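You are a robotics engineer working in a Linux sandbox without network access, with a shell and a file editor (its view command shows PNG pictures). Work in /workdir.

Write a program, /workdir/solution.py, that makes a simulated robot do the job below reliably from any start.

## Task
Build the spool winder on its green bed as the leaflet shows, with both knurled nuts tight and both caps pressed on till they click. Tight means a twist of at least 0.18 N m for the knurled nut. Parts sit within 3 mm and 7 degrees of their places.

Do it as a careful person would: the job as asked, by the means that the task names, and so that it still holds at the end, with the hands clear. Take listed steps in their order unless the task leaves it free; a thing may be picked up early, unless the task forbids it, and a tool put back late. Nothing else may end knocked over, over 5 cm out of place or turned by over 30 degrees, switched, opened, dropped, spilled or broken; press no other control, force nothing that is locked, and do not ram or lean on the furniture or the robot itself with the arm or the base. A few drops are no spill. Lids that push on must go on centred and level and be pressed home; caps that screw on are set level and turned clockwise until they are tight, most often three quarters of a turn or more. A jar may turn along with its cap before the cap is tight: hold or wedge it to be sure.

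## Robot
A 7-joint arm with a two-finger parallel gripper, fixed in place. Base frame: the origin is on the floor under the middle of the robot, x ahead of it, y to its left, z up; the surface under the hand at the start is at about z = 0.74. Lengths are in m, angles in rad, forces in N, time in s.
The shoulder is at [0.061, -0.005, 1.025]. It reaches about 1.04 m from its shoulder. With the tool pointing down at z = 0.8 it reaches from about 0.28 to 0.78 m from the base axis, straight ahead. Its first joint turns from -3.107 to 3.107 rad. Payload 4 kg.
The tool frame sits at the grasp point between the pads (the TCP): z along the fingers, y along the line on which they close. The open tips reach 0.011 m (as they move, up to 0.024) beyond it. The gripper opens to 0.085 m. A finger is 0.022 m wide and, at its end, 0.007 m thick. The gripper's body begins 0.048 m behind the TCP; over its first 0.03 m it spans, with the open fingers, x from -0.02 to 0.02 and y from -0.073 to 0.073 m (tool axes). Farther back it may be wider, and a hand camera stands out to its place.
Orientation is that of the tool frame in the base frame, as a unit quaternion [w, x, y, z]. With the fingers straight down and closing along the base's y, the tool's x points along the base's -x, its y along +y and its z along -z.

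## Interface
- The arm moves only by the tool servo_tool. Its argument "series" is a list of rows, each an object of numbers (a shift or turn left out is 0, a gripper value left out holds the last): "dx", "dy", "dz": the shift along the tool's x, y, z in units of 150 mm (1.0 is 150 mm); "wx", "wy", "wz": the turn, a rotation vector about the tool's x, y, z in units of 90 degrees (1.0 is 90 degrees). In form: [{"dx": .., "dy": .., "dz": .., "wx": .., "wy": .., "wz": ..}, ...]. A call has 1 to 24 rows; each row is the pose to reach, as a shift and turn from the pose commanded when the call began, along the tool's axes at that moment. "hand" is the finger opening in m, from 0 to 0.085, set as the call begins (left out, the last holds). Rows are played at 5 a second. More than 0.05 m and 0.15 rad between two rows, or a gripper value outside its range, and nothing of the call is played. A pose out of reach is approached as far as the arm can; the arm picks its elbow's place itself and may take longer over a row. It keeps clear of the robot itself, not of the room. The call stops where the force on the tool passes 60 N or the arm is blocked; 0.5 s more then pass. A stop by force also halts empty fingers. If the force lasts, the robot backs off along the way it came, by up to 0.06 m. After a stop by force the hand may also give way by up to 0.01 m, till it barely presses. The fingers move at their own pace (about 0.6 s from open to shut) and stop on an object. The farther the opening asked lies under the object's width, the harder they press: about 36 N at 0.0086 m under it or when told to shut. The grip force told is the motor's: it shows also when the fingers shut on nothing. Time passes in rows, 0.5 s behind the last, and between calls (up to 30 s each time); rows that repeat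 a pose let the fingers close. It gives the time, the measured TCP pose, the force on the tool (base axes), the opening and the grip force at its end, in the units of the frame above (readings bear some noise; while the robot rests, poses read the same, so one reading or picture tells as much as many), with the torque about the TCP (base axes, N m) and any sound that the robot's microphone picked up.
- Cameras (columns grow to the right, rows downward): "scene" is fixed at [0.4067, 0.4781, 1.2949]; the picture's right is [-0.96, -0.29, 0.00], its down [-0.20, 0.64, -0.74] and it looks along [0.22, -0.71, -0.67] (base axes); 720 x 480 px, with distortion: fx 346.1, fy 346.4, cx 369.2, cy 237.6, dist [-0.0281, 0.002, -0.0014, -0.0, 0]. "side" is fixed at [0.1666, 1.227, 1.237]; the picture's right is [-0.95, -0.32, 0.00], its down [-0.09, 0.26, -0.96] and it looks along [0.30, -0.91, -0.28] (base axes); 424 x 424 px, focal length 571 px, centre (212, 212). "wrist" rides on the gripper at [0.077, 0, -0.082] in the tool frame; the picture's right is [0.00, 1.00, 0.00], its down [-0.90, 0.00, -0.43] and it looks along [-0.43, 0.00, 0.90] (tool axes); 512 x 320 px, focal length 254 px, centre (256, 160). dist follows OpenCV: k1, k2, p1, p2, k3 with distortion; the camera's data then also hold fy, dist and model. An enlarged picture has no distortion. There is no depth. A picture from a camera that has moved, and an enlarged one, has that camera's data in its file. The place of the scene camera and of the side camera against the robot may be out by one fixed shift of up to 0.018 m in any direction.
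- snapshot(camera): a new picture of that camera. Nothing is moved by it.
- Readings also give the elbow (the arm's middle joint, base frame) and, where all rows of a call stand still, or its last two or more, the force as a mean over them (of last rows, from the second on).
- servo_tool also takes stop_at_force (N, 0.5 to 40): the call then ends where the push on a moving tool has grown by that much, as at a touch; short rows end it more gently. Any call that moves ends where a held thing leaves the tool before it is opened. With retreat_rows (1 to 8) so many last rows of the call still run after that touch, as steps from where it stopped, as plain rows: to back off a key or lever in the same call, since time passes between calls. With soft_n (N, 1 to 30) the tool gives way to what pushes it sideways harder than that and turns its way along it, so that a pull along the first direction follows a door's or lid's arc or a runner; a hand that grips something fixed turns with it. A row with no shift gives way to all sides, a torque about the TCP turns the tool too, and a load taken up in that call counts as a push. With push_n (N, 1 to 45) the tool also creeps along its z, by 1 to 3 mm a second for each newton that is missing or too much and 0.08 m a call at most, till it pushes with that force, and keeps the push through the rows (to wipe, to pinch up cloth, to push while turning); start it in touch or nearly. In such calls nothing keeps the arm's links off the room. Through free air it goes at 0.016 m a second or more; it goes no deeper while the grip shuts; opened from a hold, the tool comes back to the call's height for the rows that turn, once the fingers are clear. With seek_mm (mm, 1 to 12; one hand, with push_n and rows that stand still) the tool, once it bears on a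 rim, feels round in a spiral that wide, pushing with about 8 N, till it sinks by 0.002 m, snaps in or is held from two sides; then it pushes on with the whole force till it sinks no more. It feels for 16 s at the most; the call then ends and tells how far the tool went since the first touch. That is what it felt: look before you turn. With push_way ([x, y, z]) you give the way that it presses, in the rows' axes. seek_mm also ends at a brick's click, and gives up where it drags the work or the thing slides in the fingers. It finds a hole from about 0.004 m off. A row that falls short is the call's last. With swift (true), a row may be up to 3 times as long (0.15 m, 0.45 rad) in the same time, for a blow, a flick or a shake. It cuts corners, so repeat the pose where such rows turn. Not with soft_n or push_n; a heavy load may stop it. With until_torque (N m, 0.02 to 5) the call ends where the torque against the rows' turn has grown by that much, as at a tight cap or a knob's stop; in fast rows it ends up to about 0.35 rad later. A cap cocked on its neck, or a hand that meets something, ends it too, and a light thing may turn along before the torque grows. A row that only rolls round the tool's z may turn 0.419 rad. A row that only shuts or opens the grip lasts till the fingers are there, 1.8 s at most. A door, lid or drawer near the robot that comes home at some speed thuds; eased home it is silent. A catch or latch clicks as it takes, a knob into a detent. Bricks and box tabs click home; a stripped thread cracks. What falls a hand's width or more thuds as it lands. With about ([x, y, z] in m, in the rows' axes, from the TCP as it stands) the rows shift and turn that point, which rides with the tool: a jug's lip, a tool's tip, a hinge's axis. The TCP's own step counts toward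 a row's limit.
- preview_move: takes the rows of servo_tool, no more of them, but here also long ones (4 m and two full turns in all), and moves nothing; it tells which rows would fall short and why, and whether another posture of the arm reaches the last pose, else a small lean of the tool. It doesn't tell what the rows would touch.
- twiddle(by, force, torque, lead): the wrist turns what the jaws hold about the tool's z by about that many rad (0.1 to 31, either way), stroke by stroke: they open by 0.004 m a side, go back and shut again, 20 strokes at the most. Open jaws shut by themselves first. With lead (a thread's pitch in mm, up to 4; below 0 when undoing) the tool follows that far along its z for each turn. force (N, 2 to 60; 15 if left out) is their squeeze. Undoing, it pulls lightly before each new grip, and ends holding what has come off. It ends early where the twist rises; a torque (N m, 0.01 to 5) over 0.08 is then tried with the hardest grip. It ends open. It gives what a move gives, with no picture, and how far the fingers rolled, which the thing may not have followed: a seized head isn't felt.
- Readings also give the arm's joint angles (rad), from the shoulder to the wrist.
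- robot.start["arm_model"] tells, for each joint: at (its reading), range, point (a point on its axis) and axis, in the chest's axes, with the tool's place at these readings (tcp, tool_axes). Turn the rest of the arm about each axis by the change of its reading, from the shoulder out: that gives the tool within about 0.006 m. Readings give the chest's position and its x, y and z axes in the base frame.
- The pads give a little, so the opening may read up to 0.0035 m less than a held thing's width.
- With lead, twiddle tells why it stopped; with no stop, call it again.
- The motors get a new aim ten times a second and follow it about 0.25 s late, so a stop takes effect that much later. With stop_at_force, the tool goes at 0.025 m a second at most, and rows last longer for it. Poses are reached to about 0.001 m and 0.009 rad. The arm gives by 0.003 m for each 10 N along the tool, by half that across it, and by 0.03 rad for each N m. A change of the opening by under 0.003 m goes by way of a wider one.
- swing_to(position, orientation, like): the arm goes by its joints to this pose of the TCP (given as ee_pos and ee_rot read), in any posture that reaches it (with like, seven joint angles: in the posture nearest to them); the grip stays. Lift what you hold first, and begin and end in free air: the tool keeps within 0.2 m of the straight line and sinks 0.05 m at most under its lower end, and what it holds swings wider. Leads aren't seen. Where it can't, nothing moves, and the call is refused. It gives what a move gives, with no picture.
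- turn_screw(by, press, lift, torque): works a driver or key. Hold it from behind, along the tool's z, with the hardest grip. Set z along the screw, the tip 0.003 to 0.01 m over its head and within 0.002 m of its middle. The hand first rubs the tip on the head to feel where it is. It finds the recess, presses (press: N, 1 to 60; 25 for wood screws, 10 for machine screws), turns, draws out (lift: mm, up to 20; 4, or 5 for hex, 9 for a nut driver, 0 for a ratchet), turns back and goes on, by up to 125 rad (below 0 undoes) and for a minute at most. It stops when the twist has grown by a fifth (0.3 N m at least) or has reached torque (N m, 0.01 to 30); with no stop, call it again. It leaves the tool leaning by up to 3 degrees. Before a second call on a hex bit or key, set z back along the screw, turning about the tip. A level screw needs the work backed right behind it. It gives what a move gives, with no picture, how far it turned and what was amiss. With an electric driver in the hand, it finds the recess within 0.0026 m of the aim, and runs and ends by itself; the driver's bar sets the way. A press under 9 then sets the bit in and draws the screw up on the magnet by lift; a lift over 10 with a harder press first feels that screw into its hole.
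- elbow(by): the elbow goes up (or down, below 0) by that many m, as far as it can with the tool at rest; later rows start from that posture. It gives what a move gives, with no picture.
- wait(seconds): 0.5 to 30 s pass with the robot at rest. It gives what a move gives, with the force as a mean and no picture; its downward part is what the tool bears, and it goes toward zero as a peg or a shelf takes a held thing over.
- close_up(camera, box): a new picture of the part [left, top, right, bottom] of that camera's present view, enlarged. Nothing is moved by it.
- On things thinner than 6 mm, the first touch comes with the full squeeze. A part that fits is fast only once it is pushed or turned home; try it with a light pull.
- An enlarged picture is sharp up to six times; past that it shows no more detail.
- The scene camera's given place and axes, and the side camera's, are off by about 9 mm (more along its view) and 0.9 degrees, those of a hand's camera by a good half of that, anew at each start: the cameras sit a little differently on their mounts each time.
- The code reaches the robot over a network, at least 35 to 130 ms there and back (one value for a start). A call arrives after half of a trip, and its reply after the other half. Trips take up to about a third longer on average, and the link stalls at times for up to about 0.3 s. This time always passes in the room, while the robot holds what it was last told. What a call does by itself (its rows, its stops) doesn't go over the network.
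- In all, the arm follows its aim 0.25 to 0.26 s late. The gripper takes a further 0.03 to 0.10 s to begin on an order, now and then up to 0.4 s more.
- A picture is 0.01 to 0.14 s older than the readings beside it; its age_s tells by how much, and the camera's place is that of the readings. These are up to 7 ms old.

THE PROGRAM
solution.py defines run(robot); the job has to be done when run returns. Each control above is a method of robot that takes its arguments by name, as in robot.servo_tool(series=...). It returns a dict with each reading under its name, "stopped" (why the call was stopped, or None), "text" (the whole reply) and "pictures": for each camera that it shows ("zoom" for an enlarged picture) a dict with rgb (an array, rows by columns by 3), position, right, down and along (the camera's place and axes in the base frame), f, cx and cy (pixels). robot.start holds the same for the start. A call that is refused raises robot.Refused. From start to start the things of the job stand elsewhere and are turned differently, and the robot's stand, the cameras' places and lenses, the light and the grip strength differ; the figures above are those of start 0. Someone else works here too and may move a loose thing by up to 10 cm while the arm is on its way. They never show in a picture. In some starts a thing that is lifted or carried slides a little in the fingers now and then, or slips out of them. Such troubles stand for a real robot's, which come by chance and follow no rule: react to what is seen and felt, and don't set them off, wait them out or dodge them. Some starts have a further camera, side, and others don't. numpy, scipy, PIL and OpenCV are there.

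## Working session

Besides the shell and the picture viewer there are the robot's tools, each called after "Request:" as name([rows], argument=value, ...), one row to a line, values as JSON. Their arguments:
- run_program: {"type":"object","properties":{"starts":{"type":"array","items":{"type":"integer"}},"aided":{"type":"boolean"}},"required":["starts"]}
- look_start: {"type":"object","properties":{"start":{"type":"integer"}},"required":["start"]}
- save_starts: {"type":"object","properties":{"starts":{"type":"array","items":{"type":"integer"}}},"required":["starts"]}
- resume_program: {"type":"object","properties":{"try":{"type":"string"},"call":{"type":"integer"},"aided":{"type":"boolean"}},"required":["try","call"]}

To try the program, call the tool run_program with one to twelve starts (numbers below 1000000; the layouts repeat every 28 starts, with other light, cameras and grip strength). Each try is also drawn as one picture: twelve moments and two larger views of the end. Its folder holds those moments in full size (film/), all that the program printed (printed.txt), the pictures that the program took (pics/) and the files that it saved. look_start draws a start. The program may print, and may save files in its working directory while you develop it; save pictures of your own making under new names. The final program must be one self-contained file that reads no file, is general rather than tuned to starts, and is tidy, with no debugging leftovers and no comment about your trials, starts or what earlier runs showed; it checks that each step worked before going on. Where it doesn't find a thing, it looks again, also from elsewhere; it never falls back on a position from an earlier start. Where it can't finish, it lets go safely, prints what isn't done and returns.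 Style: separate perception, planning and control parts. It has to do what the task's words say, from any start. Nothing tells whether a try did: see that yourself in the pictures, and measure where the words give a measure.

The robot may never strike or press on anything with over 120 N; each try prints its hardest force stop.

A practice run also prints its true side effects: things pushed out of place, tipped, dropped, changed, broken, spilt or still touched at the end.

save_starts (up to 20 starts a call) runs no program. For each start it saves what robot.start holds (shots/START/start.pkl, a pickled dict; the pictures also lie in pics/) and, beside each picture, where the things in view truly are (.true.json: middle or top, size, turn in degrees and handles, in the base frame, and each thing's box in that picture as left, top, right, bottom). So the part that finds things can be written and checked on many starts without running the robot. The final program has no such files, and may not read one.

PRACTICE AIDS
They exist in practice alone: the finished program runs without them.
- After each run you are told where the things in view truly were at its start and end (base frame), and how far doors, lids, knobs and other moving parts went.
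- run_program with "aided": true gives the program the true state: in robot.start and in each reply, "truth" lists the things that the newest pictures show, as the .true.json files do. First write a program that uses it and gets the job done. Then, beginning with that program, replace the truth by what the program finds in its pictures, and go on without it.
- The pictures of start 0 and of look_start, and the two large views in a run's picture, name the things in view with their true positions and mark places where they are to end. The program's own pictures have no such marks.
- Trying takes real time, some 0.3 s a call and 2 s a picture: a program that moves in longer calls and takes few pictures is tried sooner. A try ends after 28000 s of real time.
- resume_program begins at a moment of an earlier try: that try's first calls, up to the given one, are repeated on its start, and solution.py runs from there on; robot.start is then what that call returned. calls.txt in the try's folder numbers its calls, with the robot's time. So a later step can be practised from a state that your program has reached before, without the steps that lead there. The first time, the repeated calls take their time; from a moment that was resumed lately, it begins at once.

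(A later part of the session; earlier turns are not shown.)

```bash
cd /workdir; cat src/40_planning.py
```

```text
# ---------------------------------------------------------------------------
# Planning: reach, clearance, routes and grasps
# ---------------------------------------------------------------------------

TOOL_DOWN = np.diag([-1.0, 1.0, -1.0])


def tool_axes(heading, tilt=0.0):
    """Fingers down, turned about the vertical, then tilted about their closing line toward the camera."""
    return about_z(heading) @ TOOL_DOWN @ turn([0, tilt, 0])


def heading_of(pose):
    return float(np.arctan2(-pose.R[0, 1], pose.R[1, 1]))


@lru_cache(maxsize=None)
def hand_balls(opening_mm):
    """Balls (x, y, z, radius in the tool's frame) that cover the hand and wrist."""
    opening = opening_mm * MM
    span = 0.061 + 0.12 * opening
    fingers = finger_boxes(opening)
    groups = [(box_surface(*box, 0.0056), 0.0) for box in fingers[:4]]
    groups += [(box_surface(*box, 0.011), 0.002) for box in fingers[4:]]
    groups += [(box_surface(*box, 0.015), 0.006) for box in (
        ((-0.016, -span, -0.095), (0.016, span, -0.054)), ((-0.058, -0.015, -0.116), (-0.038, 0.015, -0.080)),
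        ((0.066, -0.018, -0.113), (0.100, 0.018, -0.082)), ((0.060, -0.043, -0.158), (0.085, 0.043, -0.137)))]
    groups += [(np.outer(np.linspace(0.125, 0.27, 7), -UP), 0.046), (np.outer([0.31], -UP), 0.062)]
    return np.concatenate([np.c_[points, np.full(len(points), radius)] for points, radius in groups])


class Reach:
    """Which tool poses the arm takes with its elbow up, its joints clear of the stops and no two axes in line."""

    ROLL_LIMIT = 2.8

    def __init__(self, start):
        model = start["arm_model"]
        chest = Pose(start["chest position"], np.array(start["chest axes"]).T)
        points = chest(model["point"])
        self.shoulder, elbow, wrist = points[1], points[3], points[5]
        self.upper, self.fore = np.linalg.norm(elbow - self.shoulder), np.linalg.norm(wrist - elbow)
        self.hand = np.linalg.norm(chest(model["tcp"]) - wrist)
        self.fold_limit, self.bend_limit = model["range"][3][1], model["range"][5][1]

    def wrist(self, pose):
        return pose.p - self.hand * pose.R[:, 2]

    def bearing(self, point):
        return float(np.arctan2(*(point - self.shoulder)[1::-1]))

    def posture(self, pose):
        """The joint angles that reach a pose with the elbow up."""
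        x, y, z = self.wrist(pose) - self.shoulder
        cosine = (x * x + y * y + z * z - self.upper ** 2 - self.fore ** 2) / (2 * self.upper * self.fore)
        fold, bearing = math.acos(min(1, max(-1, cosine))), math.atan2(y, x)
        lean = math.atan2(math.hypot(x, y), z) - math.atan2(self.fore * math.sin(fold), self.upper + self.fore * math.cos(fold))
        hand = (about_z(bearing) @ turn([0, lean + fold, 0])).T @ pose.R
        return [bearing, lean, 0.0, fold, -math.atan2(hand[1, 2], hand[0, 2]), math.acos(min(1, max(-1, hand[2, 2]))),
                math.atan2(hand[2, 1], hand[2, 0])]

    def roll(self, pose):
        """The last joint's angle; it is 0 with the camera on the far side."""
        return self.posture(pose)[6]

    def allows(self, pose, spare=0.008):
        if np.linalg.norm(self.wrist(pose) - self.shoulder) > self.upper + self.fore - spare:
            return False
        _, lean, _, fold, twist, bend, roll = self.posture(pose)
        return (lean > 0.1 + 8 * spare and fold < self.fold_limit - 0.1 - 10 * spare and abs(twist) < 1.9 - 25 * spare
                and 0.15 + 10 * spare < bend < self.bend_limit - 10 * spare and abs(roll) < self.ROLL_LIMIT - 25 * spare)

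    def between(self, a, b, shares):
        """Poses from a to b; the tool turns the way that keeps the last joint off its stops."""
        first, last = heading_of(a), heading_of(b)
        sweep = (self.roll(b) - self.roll(a) + self.bearing(self.wrist(b)) - self.bearing(self.wrist(a)))
        sweep = last - first + 2 * np.pi * np.round((sweep - last + first) / (2 * np.pi))
        lean_a, lean_b = about_z(-first) @ a.R, about_z(-last) @ b.R
        change = rotvec(lean_b @ lean_a.T)
        return [Pose(a.p + s * (b.p - a.p), about_z(first + s * sweep) @ turn(s * change) @ lean_a) for s in shares]

    def steps(self, a, b, stride, twist):
        """The number of steps from a to b, of at most that stride and twist."""
        poses = self.between(a, b, np.linspace(0, 1, 5))
        angle = sum(np.linalg.norm(rotvec(q.R @ p.R.T)) for p, q in zip(poses, poses[1:]))
        return max(1, int(np.ceil(max(np.linalg.norm(b.p - a.p) / stride, angle / twist))))


def blocks_of(shape, pose):
    """Upright rounded boxes (x, y, yaw, half length, half width, rounding, top) that cover a shape."""
    blocks = []
    for solid in shape.solids:
        if solid.hole:
            continue
        x, y, top = pose([*solid.at, solid.top])
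        half = np.abs(solid.rim).max(0)
        if pose.lean > 0.1:
            corners = pose(solid.corners)
            (x, y), (length, width), degrees = cv2.minAreaRect(corners[:, :2].astype(np.float32))
            blocks.append((x, y, np.radians(degrees), length / 2, width / 2, 0, corners[:, 2].max()))
        elif solid.round or len(solid.rim) > 30 and abs(half[0] - half[1]) < 2 * MM:
            waist = solid.radius * (1 + solid.taper) / 2
            blocks.append((x, y, 0, 0, 0, max(waist, solid.radius * solid.taper), top))
            if solid.taper < 1:
                blocks.append((x, y, 0, 0, 0, solid.radius, top - (solid.top - solid.foot) / 2))
        else:
            blocks.append((x, y, pose.yaw, *half, 0, top))
    return blocks


class Space:
    """The room as the planner knows it: blocks for the kit, a distance field for the rest."""

    CRUISE = TABLE + np.array([0.09, 0.125, 0.165, 0.21])

    def __init__(self, reach, scene, *without):
        self.reach, self.surroundings = reach, scene.surroundings
        self.hub = scene.middle - [0.1, 0, 0]
        self.blocks = np.array([block for thing in scene.things(*without) for block in blocks_of(*thing)])

    def clearance(self, balls, pose):
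        """The least gap between those balls, carried by the tool, and anything but the table."""
        points, radii = pose(balls[:, :3]), balls[:, 3]
        gap = min(0.05, (self.surroundings.distance(points) - radii).min())
        lowest = (points[:, 2] - radii).min()
        reachable = np.linalg.norm(self.blocks[:, :2] - pose.p[:2], axis=1) - self.blocks[:, 3:6].sum(1) < 0.18
        blocks = self.blocks[reachable & (self.blocks[:, 6] > lowest - gap)]
        if len(blocks):
            low = points[:, 2] - radii < blocks[:, 6].max() + gap
            points, radii = points[low], radii[low]
            x, y, yaw, length, width, rounding, top = blocks.T[:, :, None]
            dx, dy, above = points[:, 0] - x, points[:, 1] - y, points[:, 2] - top
            along = np.abs(dx * np.cos(yaw) + dy * np.sin(yaw)) - length
            across = np.abs(dy * np.cos(yaw) - dx * np.sin(yaw)) - width
            aside = np.hypot(np.maximum(along, 0), np.maximum(across, 0)) - rounding
            aside = aside + np.minimum(np.maximum(along, across), 0)
            apart = np.where((aside > 0) & (above > 0), np.hypot(aside, above), np.maximum(aside, above))
            gap = min(gap, (apart - radii).min())
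        return float(gap if lowest >= TABLE else min(gap, 0.0))

    def line_clearance(self, balls, a, b, stride=0.012):
        count = self.reach.steps(a, b, stride, 0.15)
        poses = self.reach.between(a, b, np.linspace(0, 1, count + 1))
        if not all(self.reach.allows(pose, 0.002) for pose in poses[1:]):
            return -1.0
        return min(self.clearance(balls, pose) for pose in poses)

    def route(self, balls, start, goal):
        """Waypoints from start to goal, over the tops of loose parts and if need be by way of the hub."""
        wanted = min(0.015, self.clearance(balls, start) - 0.002, self.clearance(balls, goal) - 0.002)

        def raised(pose, height):
            lack = max(0, height - (pose(balls[:, :3])[:, 2] - balls[:, 3]).min())
            inward = unit(level(self.reach.shoulder - pose.p))
            lifts = (pose.shifted(lack * (UP + slant * inward)) for slant in (0, 0.15, 0.3, 0.6, 1))
            return next((lifted for lifted in lifts if self.reach.allows(lifted, 0.004)), pose)

        def at_hub(pose, height):
            roll = np.clip(self.reach.roll(pose), -2.4, 2.4)
            return raised(Pose(self.hub, tool_axes(self.reach.bearing(self.hub) + np.pi + roll)), height)

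        options = [[]] if np.linalg.norm(level(goal.p - start.p)) < 0.03 else []
        options += [[raised(start, z), raised(goal, z)] for z in self.CRUISE]
        options += [[raised(start, z), at_hub(start, z), at_hub(goal, z), raised(goal, z)] for z in self.CRUISE]
        best, best_gap = None, -np.inf
        for via in options:
            gap, path = np.inf, [start, *via, goal]
            for a, b in zip(path, path[1:]):
                gap = min(gap, self.line_clearance(balls, a, b, 0.02))
                if gap <= best_gap:
                    break
            if gap > best_gap:
                best, best_gap = path[1:], gap
            if gap >= wanted:
                break
        return best if best_gap > min(0.0, wanted) else None


@dataclass(eq=False)
class Hold:
    """A part in the fingers; its poses are in the tool's frame."""

    kind: Kind
    grip: Grip
    pose: Pose
    seen: Pose = None            # the pose that pictures of the hand gave for it at first

    @property
    def tilt(self):
        return np.degrees(np.pi - self.pose.lean)

    @property
    def balls(self):
        skin = self.pose(self.kind.shape.skin)
        return np.c_[skin, np.zeros(len(skin))]

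    @property
    def secure(self):
        """Whether the part's middle plane lies well within the pads."""
        heights = np.arange(self.grip.span[0] + 0.5, self.grip.span[1])
        x, _, z = self.pose(MM * (np.outer(heights, UP) + [self.grip.x, 0, 0])).T
        depth = tip_reach(self.grip.width * MM) - z
        return np.sum((np.abs(x) < 0.0092) & (depth > 0.001) & (depth < 0.035)) >= 3

    def fouls(self, opening, tool=Pose()):
        """Whether the hand, moved by `tool` from where it holds the part, would touch it."""
        balls = hand_balls(round(opening / MM))
        points = (self.pose.inverse() @ tool)(balls[:, :3])
        return any(solid.contains(points, -balls[:, 3] - MM).any() for solid in self.kind.shape.solids if not solid.hole)

    def setting_down(self):
        """The part's pose on a floor at the origin with the hand clear of it: upright, else on its side, else None."""
        shape, balls = self.kind.shape, hand_balls(round(self.grip.released / MM))
        fingers = unit(level(self.pose.R[2]) + [1e-6, 0, 0])
        on_side = np.array([-UP, -np.cross(UP, fingers), -fingers])
        for axes in [on_side] if self.kind.topples else [np.eye(3), on_side]:
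            pose = Pose(-level(axes @ shape.middle) - (shape.hull @ axes[2]).min() * UP, axes)
            if ((pose @ self.pose.inverse())(balls[:, :3])[:, 2] - balls[:, 3]).min() > 0.5 * MM:
                return pose
        return None


@dataclass(eq=False)
class Grasp:
    """The tool's pose for taking a part, the pose before it, and the hold that will come of it."""

    tool: Pose
    hover: Pose
    hold: Hold
    sway: np.ndarray             # the tool's lean along its closing line, to which the pads will turn the part

    def unlike(self, other):
        return np.linalg.norm(rotvec(other.tool.R.T @ self.tool.R))


@dataclass(eq=False)
class Place:
    """The poses in which a part may be put down, and from how high it is lowered straight into them."""

    poses: list
    rise: float
    most_tilt: float = 180.0
    roll: float = 0.0            # the last joint's best angle there
    makeshifts: tuple = ()       # poses that will do till the part is taken afresh


ANY_YAW = np.radians(np.arange(0, 360, 10))


def meshing_yaw(gear, spot, neighbour):
    """A yaw at which a gear at `spot` has its teeth in its neighbour's gaps."""
    line = np.arctan2(*(spot - neighbour.pose.p)[1::-1])
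    return line + np.pi + (np.pi - neighbour.kind.teeth * (neighbour.pose.yaw - line)) / gear.teeth


def place_of(seat, scene):
    kind = seat.kind
    spot = scene.bed(np.array([seat.x, seat.y, BED_TOP + seat.z]) * MM)
    gears = [part for part in scene.built if part.kind.teeth]
    first = meshing_yaw(kind, spot, gears[-1]) if kind.teeth and gears else scene.bed.yaw
    yaws = first + 2 * np.pi * np.arange(kind.symmetry) / kind.symmetry if kind.symmetry else ANY_YAW
    return Place([Pose(spot, about_z(yaw)) for yaw in yaws], (seat.entry - seat.z + 4) * MM, kind.most_tilt,
                 2.4 if seat.fastening == "screw" else 0.0,
                 tuple(Pose(spot, about_z(yaw)) for yaw in ANY_YAW if kind.topples))


def plan_release(space, hold, place):
    """The cost and the pose of the best way to put a held part in a place; no pose if there is none."""
    best = (np.inf, None)
    if place is None or hold.tilt > place.most_tilt + 5:
        return best
    balls, to_tool = hand_balls(round(hold.grip.released / MM)), hold.pose.inverse()
    options = [(extra + (30 if place.roll else 3) * abs(space.reach.roll(goal @ to_tool) - place.roll), goal)
               for extra, goals in ((0, place.poses), (70, place.makeshifts)) for goal in goals]
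    for cost, goal in sorted(options, key=lambda option: option[0]):
        tool = goal @ to_tool
        above = tool.shifted((place.rise + 0.005) * UP)
        if cost < best[0] and space.reach.allows(tool) and space.reach.allows(above):
            gap = space.line_clearance(balls, above, tool, 0.02)
            cost += 60 * max(0, 1 - gap / 0.006) ** 2
            if gap > 0.0005 and cost < best[0]:
                best = (cost, goal)
    return best


def plan_parking(space, hold):
    """A pose on the bare table near the hub where a held part can be left and taken afresh, or None.

    A part that cannot be stood up is laid with its top toward the robot.
    """
    pose = hold.setting_down()
    if pose is None:
        return None
    yaws = ANY_YAW if pose.lean < 0.1 else np.radians([0, 15, -15, 30, -30])
    radius = np.linalg.norm(pose(hold.kind.shape.hull)[:, :2], axis=1).max()
    patch = box_surface((-radius, -radius, 0.004), (radius, radius, 0.005), 0.01)
    patch = patch[np.linalg.norm(patch[:, :2], axis=1) <= radius + 0.004]
    spots = space.hub + box_surface((-0.1, -0.3, 0), (0.2, 0.3, 1e-6), 0.02)[::2]
    spots = spots[np.argsort(np.linalg.norm(spots - space.hub, axis=1))]
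    for room in (0.035, 0.02, 0.008):
        for spot in spots:
            if (space.surroundings.is_bare(spot + patch)
                    and space.clearance(np.c_[patch, np.zeros(len(patch))], Pose(spot)) > room
                    and space.reach.allows(Pose(spot + 0.12 * UP, tool_axes(np.pi)))):
                goal = plan_release(space, hold, Place([Pose(spot, about_z(yaw)) @ pose for yaw in yaws], 0.03))[1]
                if goal is not None:
                    return goal
    return None


def pad_spot(opening, tilt):
    """The point of the tool that is level with the lowest finger corner, under the middle of the grip."""
    lean, half, height = abs(tilt), 0.011, 0.007
    along_tip = min(height / max(np.tan(lean), 1e-9), 2 * half / np.cos(lean) - height * np.tan(lean))
    inward = (along_tip - height * np.tan(lean)) / 2
    corner = np.array([-half, 0, tip_reach(opening)])
    return (corner + inward * np.array([np.cos(lean), 0, np.sin(lean)])) * [1 if tilt >= 0 else -1, 1, 1]


def closing_lines(part, grip):
    """The directions, none of them steep, in which the pads may close on a part."""
    axis = part.pose.R[:, 2]
    first = part.pose.R[:, 0] if grip.closing else unit(np.cross(UP, axis) + [0, 1e-6, 0])
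    angles = [angle + side for angle in grip.closing for side in (0, 180)] or range(0, 360, 15)
    lines = [turn(axis * np.radians(angle)) @ first for angle in angles]
    return [line for line in lines if abs(line[2]) < 0.55]


def grasps_of(part):
    """Each way to take a part, with a cost that grows as the tool leans or is off the part's middle."""
    kind = part.kind
    tilts = (0, 8, -8, 16, -16, 24, -24, 32, -32, 40, 48) + (() if part.upright else (-40, -48, 52, 56))
    for rank, grip in enumerate(kind.grips):
        touch = part.pose(np.array([grip.x, 0, np.mean(grip.span)]) * MM)
        usual = np.mean(grip.span) - grip.floor
        depths = (usual,) + (2.5,) * (grip.floor < 0) if part.upright else (9, 6.5, 5, 3.5, 2.5)
        sways = (0, 3, -3, 6, -6) if part.upright and len(grip.closing) == 1 else (0,)
        for line, depth, tilt, offset, sway in product(closing_lines(part, grip), depths, tilts, (0, 4, -4, 8, -8), sways):
            cost = (abs(tilt) + 5 * abs(sway) + 25 * rank + 0.8 * offset ** 2 + 5 * (depths[0] - depth)
                    + 100 * abs(line[2]))
            yield cost, partial(grasp_of, part, grip, touch, line, depth * MM, np.radians(tilt), offset * MM, sway)


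def grasp_of(part, grip, touch, line, depth, tilt, offset, sway):
    """The grasp that closes along a line on the point `touch`, with the finger tips that much deeper."""
    down = unit(line * line[2] - UP)
    across = np.cross(line, down)
    axes = np.stack([across, line, down], 1) @ turn([0, tilt, 0])
    spot = touch + depth * down
    square = Pose(spot + offset * across - axes @ pad_spot(grip.width * MM, tilt), axes)
    aside = -np.radians(sway) * across
    tool = square.leaned(aside, spot)
    rise = unit(UP - tool.R[:, 2])
    hover = tool.shifted(rise / rise[2] * max(0.07, part.hull[:, 2].max() - spot[2] + 0.03))
    return Grasp(tool, hover, Hold(part.kind, grip, square.inverse() @ part.pose), aside)


def onward_cost(space, part, hold, place):
    """The cost of getting a part from a hold to its place, at once or by way of the table."""
    direct = plan_release(space, hold, place)[0]
    pose = hold.setting_down()
    if pose is None or pose.lean > 0.1 and part.pose.lean < 1:
        return direct
    return min(direct, 250 if pose.lean > 0.1 else 200 if part.kind.stand else 60)


def plan_grasp(space, part, place, habit=None, failed=()):
    """The best grasp of a part that is bound for a place, or None. The space is without the part.

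    It keeps to the grasp `habit` where that costs little, and away from those that `failed`.
    """
    reach, best = space.reach, (np.inf, None)
    for cost, make in sorted(grasps_of(part), key=lambda option: option[0]):
        if cost >= best[0]:
            break
        grasp = make()
        hold, opening = grasp.hold, grasp.hold.grip.approach
        cost += 2 * abs(reach.roll(grasp.tool)) + sum(40 * (grasp.unlike(other) < 0.5) for other in failed)
        cost += 0 if habit is None else min(20, 40 * grasp.unlike(habit))
        if (cost >= best[0] or not hold.secure
                or not all(map(reach.allows, (grasp.tool, grasp.hover, grasp.tool.shifted(0.025 * UP))))):
            continue
        balls = hand_balls(round(opening / MM))
        gap = space.clearance(balls, grasp.tool)
        way_in = (grasp.tool.inverse() @ grasp.hover).p
        if (gap <= 0.001 or cost + 100 * max(0, 1 - gap / 0.007) ** 2 >= best[0]
                or any(hold.fouls(opening, Pose(share * way_in)) for share in (0, 0.1, 0.2, 0.35, 0.5))
                or hold.fouls(hold.grip.width * MM + 0.007)):
            continue
        gap = min(gap, space.line_clearance(balls, grasp.hover, grasp.tool))
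        cost += 100 * max(0, 1 - gap / 0.007) ** 2
        if gap > 0.001 and cost < best[0]:
            cost += onward_cost(space, part, hold, place)
            if cost < best[0]:
                best = (cost, grasp)
    return best[1]
```

```bash
cd /workdir; cat src/50_arm.py src/55_scout.py
```

```text
# ---------------------------------------------------------------------------
# Control: the arm, the hand and its camera
# ---------------------------------------------------------------------------

class Trouble(Exception):
    """A step did not work out."""


class Arm:
    """Moves the tool to poses in the base frame and keeps the newest readings."""

    def __init__(self, robot):
        self.robot = robot
        self.reach = Reach(robot.start)
        self.sounds = []
        self.note(robot.start)
        self.aim = self.tool
        self.hold = None
        self.mount, self.tint = Pose(), None
        self.camera_on_tool = self.tool.inverse() @ View(robot.start["pictures"]["wrist"], Pose()).given
        self.lens = robot.start["pictures"]["wrist"]

    def note(self, reply):
        w, x, y, z = reply["ee_rot"]
        self.reply = reply
        self.tool = Pose(reply["ee_pos"], Rotation.from_quat([x, y, z, w]).as_matrix())
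        self.opening = float(np.clip(reply["grip_width"], 0, 0.085))
        self.force, self.twist = np.array(reply["ft_force"]), reply["moment"][2]
        self.sounds += [word for line in reply["text"].splitlines() if line.startswith("heard:")
                        for word in re.findall("[a-z]+", line)[1:]]
        dev_reply(reply)  # DEV

    def said(self, words):
        return words in self.reply["text"]

    def call(self, control, **arguments):
        try:
            return getattr(self.robot, control)(**arguments)
        except self.robot.Refused as refusal:
            raise Trouble(f"the robot refused {control}: {refusal}") from refusal

    def run(self, control, **arguments):
        """Call a control that moves the tool by itself."""
        self.note(self.call(control, **arguments))
        self.aim = self.tool

    def play(self, poses, **options):
        """Pass through those poses; False if the robot stopped on the way."""
        for first in range(0, len(poses), 24):
            chunk, back = poses[first:first + 24], self.aim.inverse()
            steps = [back @ pose for pose in chunk]
            series = [dict(zip(("dx", "dy", "dz", "wx", "wy", "wz"),
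                               np.r_[step.p / 0.15, rotvec(step.R) / (np.pi / 2)].tolist())) for step in steps]
            self.note(self.call("servo_tool", series=series, **options))
            self.aim = chunk[-1]
            if self.reply["stopped"] and "row's line" in self.reply["stopped"]:
                line = unit(chunk[-1].p - back.inverse().p)
                nearest = min(chunk, key=lambda pose: np.linalg.norm(pose.p - self.tool.p))
                self.aim = nearest.shifted(line * np.dot(self.tool.p - nearest.p, line))
            elif (self.reply["stopped"] or "push_n" in options or "soft_n" in options
                  or self.said("now the measured") or self.said("out of reach")):
                self.aim = self.tool
            if self.reply["stopped"] or self.said("out of reach"):
                return False
        return True

    def move(self, *waypoints, stride=0.03, **options):
        """Go through the waypoints in straight lines, easing into and out of each."""
        poses, last = [], self.aim
        for goal in waypoints:
            count = self.reach.steps(last, goal, stride / 1.5, 0.09)
            shares = np.arange(1, count + 1) / count
            if np.linalg.norm(goal.p - last.p) + np.linalg.norm(goal.R - last.R) > 1e-6 or len(waypoints) == 1:
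                poses += self.reach.between(last, goal, shares ** 2 * (3 - 2 * shares))
            last = goal
        return self.play(poses + [last], **options)

    @property
    def balls(self):
        balls = hand_balls(round(self.opening / MM))
        return balls if self.hold is None else np.r_[balls, self.hold.balls]

    @property
    def load(self):
        """The pose of the part in the hand."""
        return self.tool @ self.hold.pose

    @property
    def holds(self):
        return self.hold is not None and abs(self.opening / MM + 1 - self.hold.grip.width) < 4.5

    def check_grip(self):
        if self.hold is not None and not self.holds:
            raise Trouble("it is not in the fingers")

    def can_travel(self, space, goal):
        return space.route(self.balls, self.aim, goal) is not None

    def travel(self, space, goal):
        """Go to a pose by a clear way."""
        path = space.route(self.balls, self.aim, goal)
        if path is None:
            raise Trouble("there is no clear way")
        arrived = self.move(*path)
        self.check_grip()
        if arrived and np.linalg.norm(self.tool.p - goal.p) > 2 * MM:
            self.aim = self.tool
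            arrived = self.move(goal)
        if not arrived or np.linalg.norm(self.tool.p - goal.p) > 5 * MM:
            raise Trouble("the arm was stopped on its way")

    def feel(self, shift, force, stride=0.004, **options):
        """Shift the tool slowly; False if it met that force on the way."""
        count = max(1, int(np.ceil(np.linalg.norm(shift) / stride)))
        return self.play([self.aim.shifted(shift * k / count) for k in range(1, count + 1)],
                         stop_at_force=force, **options)

    def settle(self, goal, point=(0, 0, 0)):
        """Take out what the arm's tracking leaves between a point of the tool and its goal."""
        for _ in range(3):
            miss = goal(point) - self.tool(point)
            if np.linalg.norm(miss[:2]) < 0.6 * MM and abs(miss[2]) < 1.5 * MM:
                break
            corrected = self.aim.shifted(miss)
            self.play([corrected.shifted(2 * MM * UP), corrected])

    def ease(self):
        """Give way to a push or pull along the vertical."""
        load = np.sign(self.force[2]) * np.clip(abs(self.force[2]) - 2, 0, 30)
        self.play([self.aim.shifted(0.3 * MM * load * UP)] * 2)

    def grip(self, opening):
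        self.play([self.aim] * 4, hand=float(np.clip(opening, 0, 0.085)))

    def swing(self, goal):
        """Go to a pose by the joints, into the posture with the elbow up."""
        x, y, z, w = Rotation.from_matrix(goal.R).as_quat().tolist()
        self.run("swing_to", position=goal.p.tolist(), orientation=[w, x, y, z],
                 like=[float(angle) for angle in self.reach.posture(goal)])

    def looking_pose(self, point, axes, distance):
        """The tool's pose with those axes that has the point in the clear part of the picture."""
        camera = self.camera_on_tool
        return Pose(point - axes @ camera(distance * unit(np.array([0, -0.15, 1]))), axes)

    def peering_pose(self, eye):
        """The tool's pose that has the camera at that point, looking down."""
        axes = tool_axes(np.pi, np.radians(20))
        return Pose(eye - axes @ self.camera_on_tool.p, axes)

    def look(self, points=None, margin=0.0):
        """A picture from the hand, enlarged to show those points and a margin round them."""
        size = np.array(self.lens["rgb"].shape[1::-1])
        centre, half = size / 2, size / 2
        if points is not None:
            local = (self.tool @ self.camera_on_tool @ self.mount).inverse()(points)
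            depth = np.maximum(local[:, 2:], 0.02)
            pixels = local[:, :2] / depth * self.lens["f"] + [self.lens["cx"], self.lens["cy"]]
            low, high = np.clip(pixels.min(0), 0, size), np.clip(pixels.max(0), 0, size)
            needed = (high - low) / 2 + margin * self.lens["f"] / depth.mean()
            half = np.array([8, 5]) * np.clip(np.ceil((needed / [8, 5]).max()), 6, size[1] // 10)
            centre = np.clip((low + high) / 2, half, size - half)
        box = np.r_[np.round(centre) - half, np.round(centre) + half].astype(int).tolist()
        picture = self.call("close_up", camera="wrist", box=box)["pictures"]["zoom"]
        view = View(picture, self.mount, opening=self.opening, tint=self.tint)
        self.tool = view.tool = view.given @ self.camera_on_tool.inverse()
        return view


# ---------------------------------------------------------------------------
# Control: looking about
# ---------------------------------------------------------------------------

class Scout:
    """Carries the camera about to find the bed and the parts, and keeps the scene up to date."""

    LOOKOUTS = [np.array([x, y, 0.36]) for y in (0, -0.15, 0.15, -0.29, 0.29) for x in (0.02, 0.19, -0.15)]

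    def __init__(self, arm):
        self.arm, self.scene = arm, None

    @property
    def space(self):
        return Space(self.arm.reach, self.scene)

    def find_bed(self):
        """Find the bed, and by its pins the camera's true seat on the hand."""
        arm = self.arm
        sideways = np.clip(arm.tool.p[1], -0.12, 0.12) - arm.tool.p[1]
        arm.feel(np.array([0, np.clip(sideways, -0.06, 0.06), 0]), 15, 0.005)
        eyes = [np.array([x, y, TABLE + 0.42]) for y in (0, 0.15, -0.12) for x in (0.53, 0.43)]
        arm.swing(arm.peering_pose(eyes[0]))
        arm.grip(0.085)
        for eye in eyes:
            for _ in range(3):
                arm.move(arm.peering_pose(eye))
                view = arm.look()
                arm.tint = view.tint = commonest_colour(view)
                middle, bed = find_green(view)
                dev_view('bed', view, BED if bed else None, bed)  # DEV
                if bed is not None and self.study_bed(bed):
                    return
                if middle is None:
                    break
                eye = middle + [-0.07, 0, 0.36]
        raise Trouble("the bed was not found")

    def study_bed(self, bed):
        arm, views = self.arm, []
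        middle = bed(BED_MIDDLE)
        for heading, tilts in ((90, [0]), (180, [20]), (270, [0]), (180, [-10, 0, 10])):
            poses = [arm.looking_pose(middle + 0.02 * UP, tool_axes(*np.radians([heading, tilt])), 0.28)
                     for tilt in tilts]
            for pose in list(filter(arm.reach.allows, poses))[:1]:
                arm.move(pose)
                for ends in ((-0.065, 0.06), (0.055, 0.178)):
                    views.append(arm.look(bed([[x, y, 0.014] for x in ends for y in (-0.036, 0.086)]), 0.004))
        for side in (-0.15, 0.15):
            arm.move(arm.peering_pose(middle + [-0.07, side, 0.3]))
            views.append(arm.look(bed(BED.hull)))
        mount, bed, share = max((calibrate(views, bed.turned(end, middle)) for end in (0, np.pi)),
                                key=lambda fit: fit[2])
        dev('mount', dev_pose(mount), 'bed', dev_pose(bed), '%.2f' % share, len(views))  # DEV
        if share > 0.5:
            arm.mount, self.scene = mount, Scene(Pose([*bed.p[:2], TABLE], bed.R))
        return share > 0.5

    def lookout(self, offset, known_free=False):
        """A pose for looking down from about that offset to the bed's middle, or None if there is no room."""
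        arm, space = self.arm, self.space
        poses = (arm.peering_pose(self.scene.middle + offset * [share, 1, 1]) for share in (1, 0.75, 0.5))
        return next((pose for pose in poses if arm.reach.allows(pose)
                     and (known_free or space.clearance(hand_balls(85), pose) > 0.01)), None)

    def survey(self):
        """Look the table over from the bed outward, going only where earlier pictures have shown room."""
        for offset in self.LOOKOUTS:
            pose = self.lookout(offset, known_free=offset[1] == 0)
            if pose is not None:
                self.arm.move(pose)
                self.scan()
            else: dev('skip', offset)  # DEV

    def scan(self):
        """Take a wide picture, and an enlarged one of each thing in it that may be a part still lacking."""
        arm, scene = self.arm, self.scene
        wide, examined = arm.look(), []
        dev_view('scan', wide, tint=wide.tint)  # DEV
        scene.surroundings.carve(wide)
        scene.forget_missing(wide)
        for hint in sight_parts(wide, list(filter(scene.lacks, KINDS)), scene.unexplained(wide)):
            fresh = all(np.linalg.norm(level(hint.middle - spot)) > 0.015 for spot in examined)
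            if hint.score > 0.3 and fresh and scene.lacks(hint.kind):
                examined.append(hint.middle)
                close = arm.look(hint.hull, 0.018)
                part = identify(close, hint.middle, scene.unexplained(close))
                dev_identified(close, hint, part)  # DEV
                if part is not None and scene.lacks(part.kind):
                    scene.add(part)
        return wide

    def find(self, kind, near):
        """A loose part of that kind, or None. One that has gone missing is sought, first round the place `near`."""
        arm, scene, studied = self.arm, self.scene, []
        offsets = sorted(self.LOOKOUTS, key=lambda offset: np.linalg.norm(scene.middle + offset - near + [0.05, 0, 0]))
        for count, offset in enumerate(offsets + [offset - [0.05, 0.04, 0.08] for offset in offsets]):
            if not scene.lacks(kind) or count >= 4 and any(part.kind is kind for part in scene.loose):
                break
            pose = self.lookout(offset)
            if pose is not None and arm.can_travel(self.space, pose):
                arm.travel(self.space, pose)
                arm.grip(0.085)
                self.seek_fallen(self.scan(), near, studied)
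        return next((part for part in scene.loose if part.kind is kind), None)

    def seek_fallen(self, wide, near, studied):
        """Study the patches in a wide picture that may be lacking parts, but for those `studied` twice already."""
        scene = self.scene
        for kind in filter(scene.lacks, KINDS):
            lines = [wide.on_plane(pixel, TABLE + np.arange(4, 90, 2.0)[:, None] * MM)
                     for pixel in scene.stray_patches(wide, kind)]
            for line in sorted(lines, key=lambda line: np.linalg.norm(line[8] - near))[:2]:
                repeats = sum(other is kind and np.linalg.norm(spot - line[8]) < 0.03 for other, spot in studied)
                if repeats < 2 and scene.lacks(kind):
                    studied.append((kind, line[8]))
                    part = self.study(kind, line, 1.0 * repeats)
                    if part is not None:
                        scene.add(part)

    def vantages(self, spot, distance, first_heading):
        """Up to three poses for looking at a spot from sides as unlike as can be."""
        arm, space, chosen = self.arm, self.space, []
        poses = [arm.looking_pose(spot, tool_axes(first_heading + np.radians(heading), np.radians(tilt)), distance)
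                 for tilt in (-12, 0, 15, 30, 45) for heading in range(0, 360, 30)]
        sides = [(pose, unit(pose(arm.camera_on_tool.p) - spot)) for pose in poses
                 if arm.reach.allows(pose) and space.clearance(arm.balls, pose) > 0.015]
        while sides and len(chosen) < 3:
            taken = [side for _, side in chosen] or [UP]
            chosen.append(max(sides, key=lambda option: min(angle_between(option[1], side) for side in taken)))
        return sorted((pose for pose, _ in chosen), key=arm.reach.roll)

    def study(self, kind, line, first_heading):
        """The part of that kind that lies somewhere on a line of sight, or None."""
        arm, scene, size, views = self.arm, self.scene, kind.shape.size, []
        for pose in self.vantages(line[8], 0.21 + size / 3, first_heading):
            if arm.can_travel(self.space, pose):
                arm.travel(self.space, pose)
                views.append(arm.look(line[:30], 0.7 * size))
        if len(views) < 2:
            return None
        votes = [scene.votes(view, kind) for view in views]
        crowding = sum(view.sample(view.project(line)[None], ndimage.gaussian_filter(
            np.maximum(vote, 0), size / 5 / view.pixel_size(line[8])))[0] for view, vote in zip(views, votes))
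        pose, score = fit_fallen(kind, views, votes, line[crowding.argmax()], scene.hider())
        part = Part(kind, pose, score)
        if part.upright and kind.detail:
            part.pose = yaw_by_detail(kind, views[0], pose)
        dev_studied(arm, part, views, votes, line[crowding.argmax()], scene)  # DEV
        return part if score > 0.25 else None

    def measure(self, part, reach, yaw_doubt):
        """Fit a loose part anew in an enlarged picture, which is returned; None if the part is not there."""
        view = self.arm.look(part.hull, reach + 0.003)
        pose, share = fit_standing(part.kind, view, part.pose, reach, yaw_doubt if part.upright else 0,
                                   self.scene.hider(part))
        dev_measured('measure', view, part, pose, share, Part(part.kind, pose).paint_share(view))  # DEV
        if share < 0.45 or Part(part.kind, pose).paint_share(view) < 0.2:
            return None
        part.pose = pose
        return view

    def find_seated(self, kind, goal):
        """The part that an enlarged picture shows on a seat, or None."""
        view = self.arm.look(goal(kind.shape.hull), 0.008)
        pose, share = fit_seated(kind, view, goal, self.scene.hider())
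        part = Part(kind, pose)
        dev_measured('seated', view, Part(kind, goal), pose, share, part.paint_share(view))  # DEV
        return part if share > 0.45 and part.paint_share(view) > 0.4 else None
```

```bash
cd /workdir; cat src/60_job.py
```

```text
# ---------------------------------------------------------------------------
# Control: taking parts and putting them down
# ---------------------------------------------------------------------------

class Handler:
    """Picks parts up, keeps track of them in the fingers, and lets go of them."""

    def __init__(self, arm, scout):
        self.arm, self.scout, self.scene = arm, scout, scout.scene
        self.last_seen = self.scene.middle
        self.failed = []

    def plan(self, part, place, habit=None, *without):
        place = place if part.upright or part.kind.stand else None
        return plan_grasp(Space(self.arm.reach, self.scene, part, *without), part, place, habit, self.failed)

    def sight(self, part, reach, yaw_doubt):
        self.last_seen = part.middle
        if self.scout.measure(part, reach, yaw_doubt) is None:
            self.scene.loose.remove(part)
            raise Trouble("it is no longer where it was")

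    def approach(self, part, place):
        """Hover before a part, looking again until the planned grasp stays the same; None if there is no room."""
        arm, grasp = self.arm, None
        for look in range(4):
            former, grasp = grasp, self.plan(part, place, grasp)
            if grasp is None:
                break
            self.failed.append(grasp)
            arm.travel(self.scout.space, grasp.hover)
            self.failed.pop()
            if former is not None and grasp.unlike(former) < 0.12 or look == 3:
                break
            arm.grip(grasp.hold.grip.approach)
            self.sight(part, 0.006, 0.15 if part.kind.symmetry == 1 else np.pi)
        return grasp

    def take(self, part, place):
        """Close the fingers on a part; False if there is no room for them."""
        arm, grasp = self.arm, self.approach(part, place)
        if grasp is None:
            return False
        dev(' grasp heading %.0f tilt %.0f' % (np.degrees(heading_of(grasp.tool)), grasp.hold.tilt), 'lean %.0f' % np.degrees(part.pose.lean), grasp.hold.pose(np.array([grasp.hold.grip.x, 0, np.mean(grasp.hold.grip.span)]) * MM) * 1e3)  # DEV
        self.failed.append(grasp)
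        arm.grip(grasp.hold.grip.approach)
        if not arm.feel(grasp.tool.p - arm.aim.p, 6, 0.005):
            raise Trouble("the fingers met something on the way down")
        planned = part.middle
        self.sight(part, 0.004, 0.05)
        arm.settle(grasp.tool.shifted(part.middle - planned))
        arm.grip(0)
        self.scene.loose.remove(part)
        hold = arm.hold = grasp.hold
        arm.check_grip()
        view = self.scout.measure(part, 0.002, 0.05)
        if view is not None:
            hold.pose = arm.tool.inverse() @ part.pose.leaned(grasp.sway, part.middle)
        hold.seen = fit_held(part.kind, view or arm.look(part.hull, 0.008), hold.pose)[0]
        if view is None or not part.upright:
            hold.pose = hold.seen
        dev(' gripped', arm.opening, arm.reply['grip_force'], arm.force)  # DEV
        self.failed.pop()
        return True

    def lift(self, force):
        """Draw the held part straight up, over the pins if it is on the bed; False if that force does not free it."""
        arm = self.arm
        on_bed = PLATE.contains(level(self.scene.bed.inverse()(arm.load.p)), -0.01)
        lowest = arm.load(arm.hold.kind.shape.hull)[:, 2].min()
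        free = arm.feel(max(0.022, on_bed * (TABLE + 0.09 - lowest)) * UP, force)
        arm.check_grip()
        return free

    def check_hold(self):
        """Look whether the held part has slid or swung in the fingers, and allow for it."""
        arm, hold, shape = self.arm, self.arm.hold, self.arm.hold.kind.shape
        view = arm.look(arm.load(shape.hull), 0.008)
        seen, share = fit_held(hold.kind, view, hold.seen)
        change = seen @ hold.seen.inverse()
        slide = seen(shape.middle) - hold.seen(shape.middle)
        dev_held(arm, view, seen, share, slide, change)  # DEV
        if share > 0.45 and np.linalg.norm(rotvec(change.R)) > np.clip(2.6 * MM / shape.size, 0.03, 0.16):
            hold.pose, hold.seen = change @ hold.pose, seen
        elif share > 0.45 and np.linalg.norm(slide) > 0.7 * MM:
            hold.pose, hold.seen = hold.pose.shifted(slide), hold.seen.shifted(slide)

    def carry(self, goal, height):
        """Bring the held part to that height over a pose."""
        arm = self.arm
        arm.travel(self.scout.space, goal.shifted((height + 0.005) * UP) @ arm.hold.pose.inverse())
        self.check_hold()
        if arm.hold.kind.symmetry == 0 and goal.lean < 0.1:
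            goal = Pose(goal.p, about_z(arm.load.yaw))
        above = goal.shifted(height * UP) @ arm.hold.pose.inverse()
        if np.linalg.norm(above.R - arm.aim.R) > 0.03:
            arm.travel(self.scout.space, above.shifted(0.005 * UP))
        arm.move(above)
        arm.settle(above, arm.hold.pose.p)
        arm.check_grip()

    def park(self):
        """Put the held part on the table and let go of it."""
        arm = self.arm
        goal = plan_parking(self.scout.space, arm.hold)
        if goal is None:
            raise Trouble("there is no room to put it down")
        dev(' park', goal.p, 'lean %.0f' % np.degrees(goal.lean))  # DEV
        self.carry(goal, 0.025)
        arm.feel(-0.032 * UP, 4, 0.003)
        arm.check_grip()
        part = Part(arm.hold.kind, Pose([*arm.load.p[:2], TABLE], about_z(arm.load.yaw)))
        self.let_go()
        if goal.lean < 0.1:
            self.scene.loose.insert(0, part)

    def let_go(self):
        """Ease off, open the fingers and draw them straight up."""
        arm = self.arm
        self.last_seen, released = arm.load.p, arm.hold.grip.released
        arm.ease()
        arm.hold = None
        arm.grip(released)
        self.rise()

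    def rise(self):
        arm = self.arm
        arm.feel(0.03 * UP, 10, 0.005)
        lifts = (arm.aim.shifted(height * UP) for height in (0.05, 0.035, 0.02))
        arm.move(next(filter(arm.reach.allows, lifts), arm.aim))

    def make_room(self, part, place):
        """Move away a neighbour that leaves no room to grasp a part."""
        others = [other for other in self.scene.loose if other is not part and not other.kind.stand]
        for other in sorted(others, key=lambda other: np.linalg.norm(other.middle - part.middle))[:3]:
            if self.plan(part, place, None, other) is not None and self.take(other, None) and self.lift(20):
                return self.park()
        self.scene.loose.remove(part)
        raise Trouble("there is no room to grasp it")

    def clear(self):
        """After trouble, get the hand empty and clear of everything."""
        arm = self.arm
        arm.aim = arm.tool
        if arm.holds and (arm.load.p[2] > TABLE + 0.1 or self.lift(8)):
            self.park()
        elif arm.holds:
            self.let_go()
        else:
            if arm.hold is not None:
                self.last_seen = arm.tool.p
            arm.hold = None
            arm.grip(arm.opening + 0.009)
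            self.rise()


# ---------------------------------------------------------------------------
# Control: fitting a part that is held over its seat
# ---------------------------------------------------------------------------

class Fitter:
    """Slides, screws or presses the held part onto a seat, where its foot is to stand at the height `floor`."""

    TIGHT, TIGHTENING = 0.22, 0.28
    PITCH = 1.25

    def __init__(self, arm, seat, spot):
        self.arm, self.seat, self.spot = arm, seat, spot
        self.tight = False
        arm.sounds.clear()

    @property
    def height(self):
        """How far the held part stands over its seat, in mm."""
        return (self.arm.load.p[2] - self.spot[2]) / MM

    @property
    def fast(self):
        """Whether the part has been fastened as its seat asks."""
        clicked = self.arm.sounds.count("snap") > self.arm.sounds.count("pop")
        return {"slide": True, "screw": self.tight, "press": clicked}[self.seat.fastening]

    def fit(self):
        {"slide": self.slide_on, "screw": self.screw_on, "press": self.press_on}[self.seat.fastening]()

    def lower(self, force=6):
        """Lower the held part until it bears on something, and tell its height then."""
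        self.arm.feel(-(self.height + 2.5) * MM * UP, force, 0.003)
        self.arm.check_grip()
        dev(' lowered', (self.arm.load.p - self.spot) * 1e3, self.arm.force)  # DEV
        return self.height

    def push(self, poses, force, **options):
        """Pass through those poses while pushing straight down."""
        return self.arm.play(poses, push_n=force, push_way=(-self.arm.aim.R[2]).tolist(), **options)

    def seek(self):
        """Feel round for the pin under the held part."""
        self.push([self.arm.aim] * 3, 8, seek_mm=4)

    def wiggle(self, angle):
        """Turn the held part to and fro under a light push."""
        arm = self.arm
        self.push([arm.aim.turned(angle * np.sin(phase), arm.load.p) for phase in np.linspace(0, 2 * np.pi, 21)[1:]], 5)

    def slide_on(self):
        seat = self.seat
        for attempt in range(6):
            if self.lower(8 if attempt else 6) < 2:
                return
            if attempt in (2, 4) and seat.kind.symmetry:
                self.wiggle(seat.kind.play)
            elif attempt in (1, 3):
                self.seek()
        if self.height > seat.entry - seat.z - 4:
            raise Trouble("it does not go on")

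    def press_on(self):
        for _ in range(3):
            if self.lower() > 3 and self.lower(8) > 3:
                self.seek()
            for force in (14, 20):
                if not self.fast and self.height < 4.5:
                    self.push([self.arm.aim] * 5, force)
                    dev(' pressed', force, self.height, self.arm.force)  # DEV
            if self.fast:
                return
        raise Trouble("it does not click")

    def screw_on(self):
        """Turn the nut onto its stud in one long stroke, try it with a light pull, and tighten it."""
        arm = self.arm
        for attempt in range(3):
            self.lower()
            if attempt:
                self.seek()
            start = arm.aim
            self.push([arm.aim] * 4, 4)
            for _ in range(2):
                self.push([arm.aim.turned(-0.15 * k, arm.load.p) for k in range(1, 16)], 4)
            caught = not arm.feel(0.004 * UP, 4, 0.001)
            dev(' caught', caught, self.height, arm.force)  # DEV
            arm.check_grip()
            if caught:
                return self.tighten()
            arm.move(arm.aim.shifted(0.004 * UP), start.shifted(0.008 * UP))
        raise Trouble("its thread does not catch")

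    def tighten(self):
        """Run down a nut that is on its thread till the twist has twice shown it to be tight."""
        arm, grip = self.arm, self.arm.hold.grip
        height, rises = float(np.clip(self.height, 0, 8)), 0
        arm.ease()
        for _ in range(8):
            self.centre(grip, height)
            arm.run("twiddle", by=2.5 if rises else 31, force=15, torque=self.TIGHTENING, lead=self.PITCH)
            dev(' twiddled', (arm.load.p - self.spot) * 1e3)  # DEV
            if arm.said("shut on nothing"):
                raise Trouble("it came off its stud")
            height = float(np.clip(self.height, 0, height))
            if arm.said("twist at the wrist rose"):
                height, rises = 0.0, rises + 1
                self.tight = rises > 1 or self.resists(grip)
            if self.tight:
                return
        raise Trouble("it does not get tight")

    def centre(self, grip, height):
        """Set the open fingers upright round a nut at that height on its stud."""
        arm = self.arm
        arm.grip(grip.approach)
        tcp = self.spot + ((height + grip.floor) * MM + tip_reach(grip.width * MM)) * UP
        goal = Pose(tcp, tool_axes(heading_of(arm.tool)))
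        arm.move(goal, stop_at_force=8)
        arm.settle(goal)
        arm.hold.pose = goal.inverse() @ Pose(self.spot + height * MM * UP)

    def resists(self, grip):
        """Whether the nut bears the twist that counts as tight."""
        arm = self.arm
        self.centre(grip, 0.0)
        if arm.reach.roll(arm.aim) < -1.5:
            arm.move(arm.aim.turned(1.0))
        arm.grip(0)
        arm.check_grip()
        start, lack = arm.aim, self.TIGHT - arm.twist
        if lack > 0:
            arm.play([start.turned(-0.025 * k) for k in range(1, 13)], until_torque=max(lack, 0.02))
        dev(' tight?', lack, wrap(arm.tool.yaw - start.yaw), arm.reply['moment'])  # DEV
        return lack <= 0 or arm.said("the torque grew")


# ---------------------------------------------------------------------------
# The job
# ---------------------------------------------------------------------------

class Step:
    """One part's way to its seat: it is looked at and moved until it is seen there and known to be fast."""

    MOST_MOVES = 14

    def __init__(self, handler, seat):
        self.handler, self.arm, self.scout, self.scene = handler, handler.arm, handler.scout, handler.scene
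        self.seat, self.place = seat, place_of(seat, self.scene)
        self.goal = self.place.poses[0]
        self.fitter = Fitter(self.arm, seat, self.goal.p)
        self.may_be_seated = False
        handler.failed.clear()

    def carry_out(self):
        troubled = False
        for _ in range(self.MOST_MOVES):
            try:
                if troubled:
                    self.handler.clear()
                troubled = False
                part = self.locate()
                if self.is_on_seat(part) and self.is_fitted(part):
                    self.scene.loose.remove(part)
                    self.scene.built.append(part)
                    return
                self.move(part)
            except Trouble as trouble:
                troubled = True
                print(f"{self.seat.kind.name}: {trouble}")
                dev('TROUBLE', trouble); dev_truth(self.arm, self.seat.kind)  # DEV
        raise Trouble(f"the {self.seat.kind.name} could not be fitted")

    def locate(self):
        kind, scene = self.seat.kind, self.scene
        if scene.lacks(kind) and self.may_be_seated:
            part = self.scout.find_seated(kind, self.goal)
            if part is not None:
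                scene.loose.insert(0, part)
        self.may_be_seated = False
        part = self.scout.find(kind, self.handler.last_seen)
        if part is None:
            raise Trouble("it was not found")
        return part

    def is_on_seat(self, part):
        return part.upright and np.linalg.norm(level(part.pose.p - self.goal.p)) < 3 * MM

    def is_fitted(self, part):
        symmetry = part.kind.symmetry
        askew = symmetry in (1, 2) and abs(wrap(part.pose.yaw - self.scene.bed.yaw, 2 * np.pi / symmetry)) > 0.095
        return part.pose.p[2] - self.goal.p[2] < 4.5 * MM and not askew and self.fitter.fast

    def move(self, part):
        """Take the part to its seat or, if no grasp does for that, to a place from where one will."""
        handler, arm = self.handler, self.arm
        upright, may_be_threaded = part.upright, self.seat.fastening == "screw" and self.is_on_seat(part)
        if not handler.take(part, self.place):
            return handler.make_room(part, self.place)
        if not handler.lift(5 if may_be_threaded else 20):
            if not may_be_threaded:
                raise Trouble("it does not come free")
            self.may_be_seated = True
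            self.fitter.tighten()
            return handler.let_go()
        goal = plan_release(self.scout.space, arm.hold, self.place)[1]
        if goal is None or not (upright or part.kind.stand):
            return handler.park()
        handler.carry(goal, self.place.rise)
        if arm.hold.tilt > self.place.most_tilt + 12:
            return handler.park()
        self.goal, self.may_be_seated = goal, True
        self.fitter.fit()
        handler.let_go()


def withdraw(handler):
    """Leave the hand empty and well above the bed."""
    arm, scout = handler.arm, handler.scout
    for _ in range(3):
        try:
            handler.clear()
            arm.travel(scout.space, scout.lookout(scout.LOOKOUTS[0], known_free=True))
            return
        except Trouble as trouble:
            print(f"withdrawing: {trouble}")
    if arm.holds:
        arm.feel(-0.3 * UP, 4, 0.005)
        handler.let_go()


def run(robot):
    robot = Counting(robot)  # DEV
    handler = dev_load(robot)  # DEV
    if handler is None:  # DEV
        arm = Arm(robot)
        scout = Scout(arm)
        scout.find_bed()
        scout.survey()
        dev_compare(scout.scene)  # DEV
        handler = Handler(arm, scout)
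    try:
        for seat in LEAFLET[len(handler.scene.built):]:
            dev_save(handler); dev('=====', seat.kind.name)  # DEV
            Step(handler, seat).carry_out()
        print("done")
    except Trouble as trouble:
        print("Not done:", trouble)
    withdraw(handler)
    dev_end(handler)  # DEV
```

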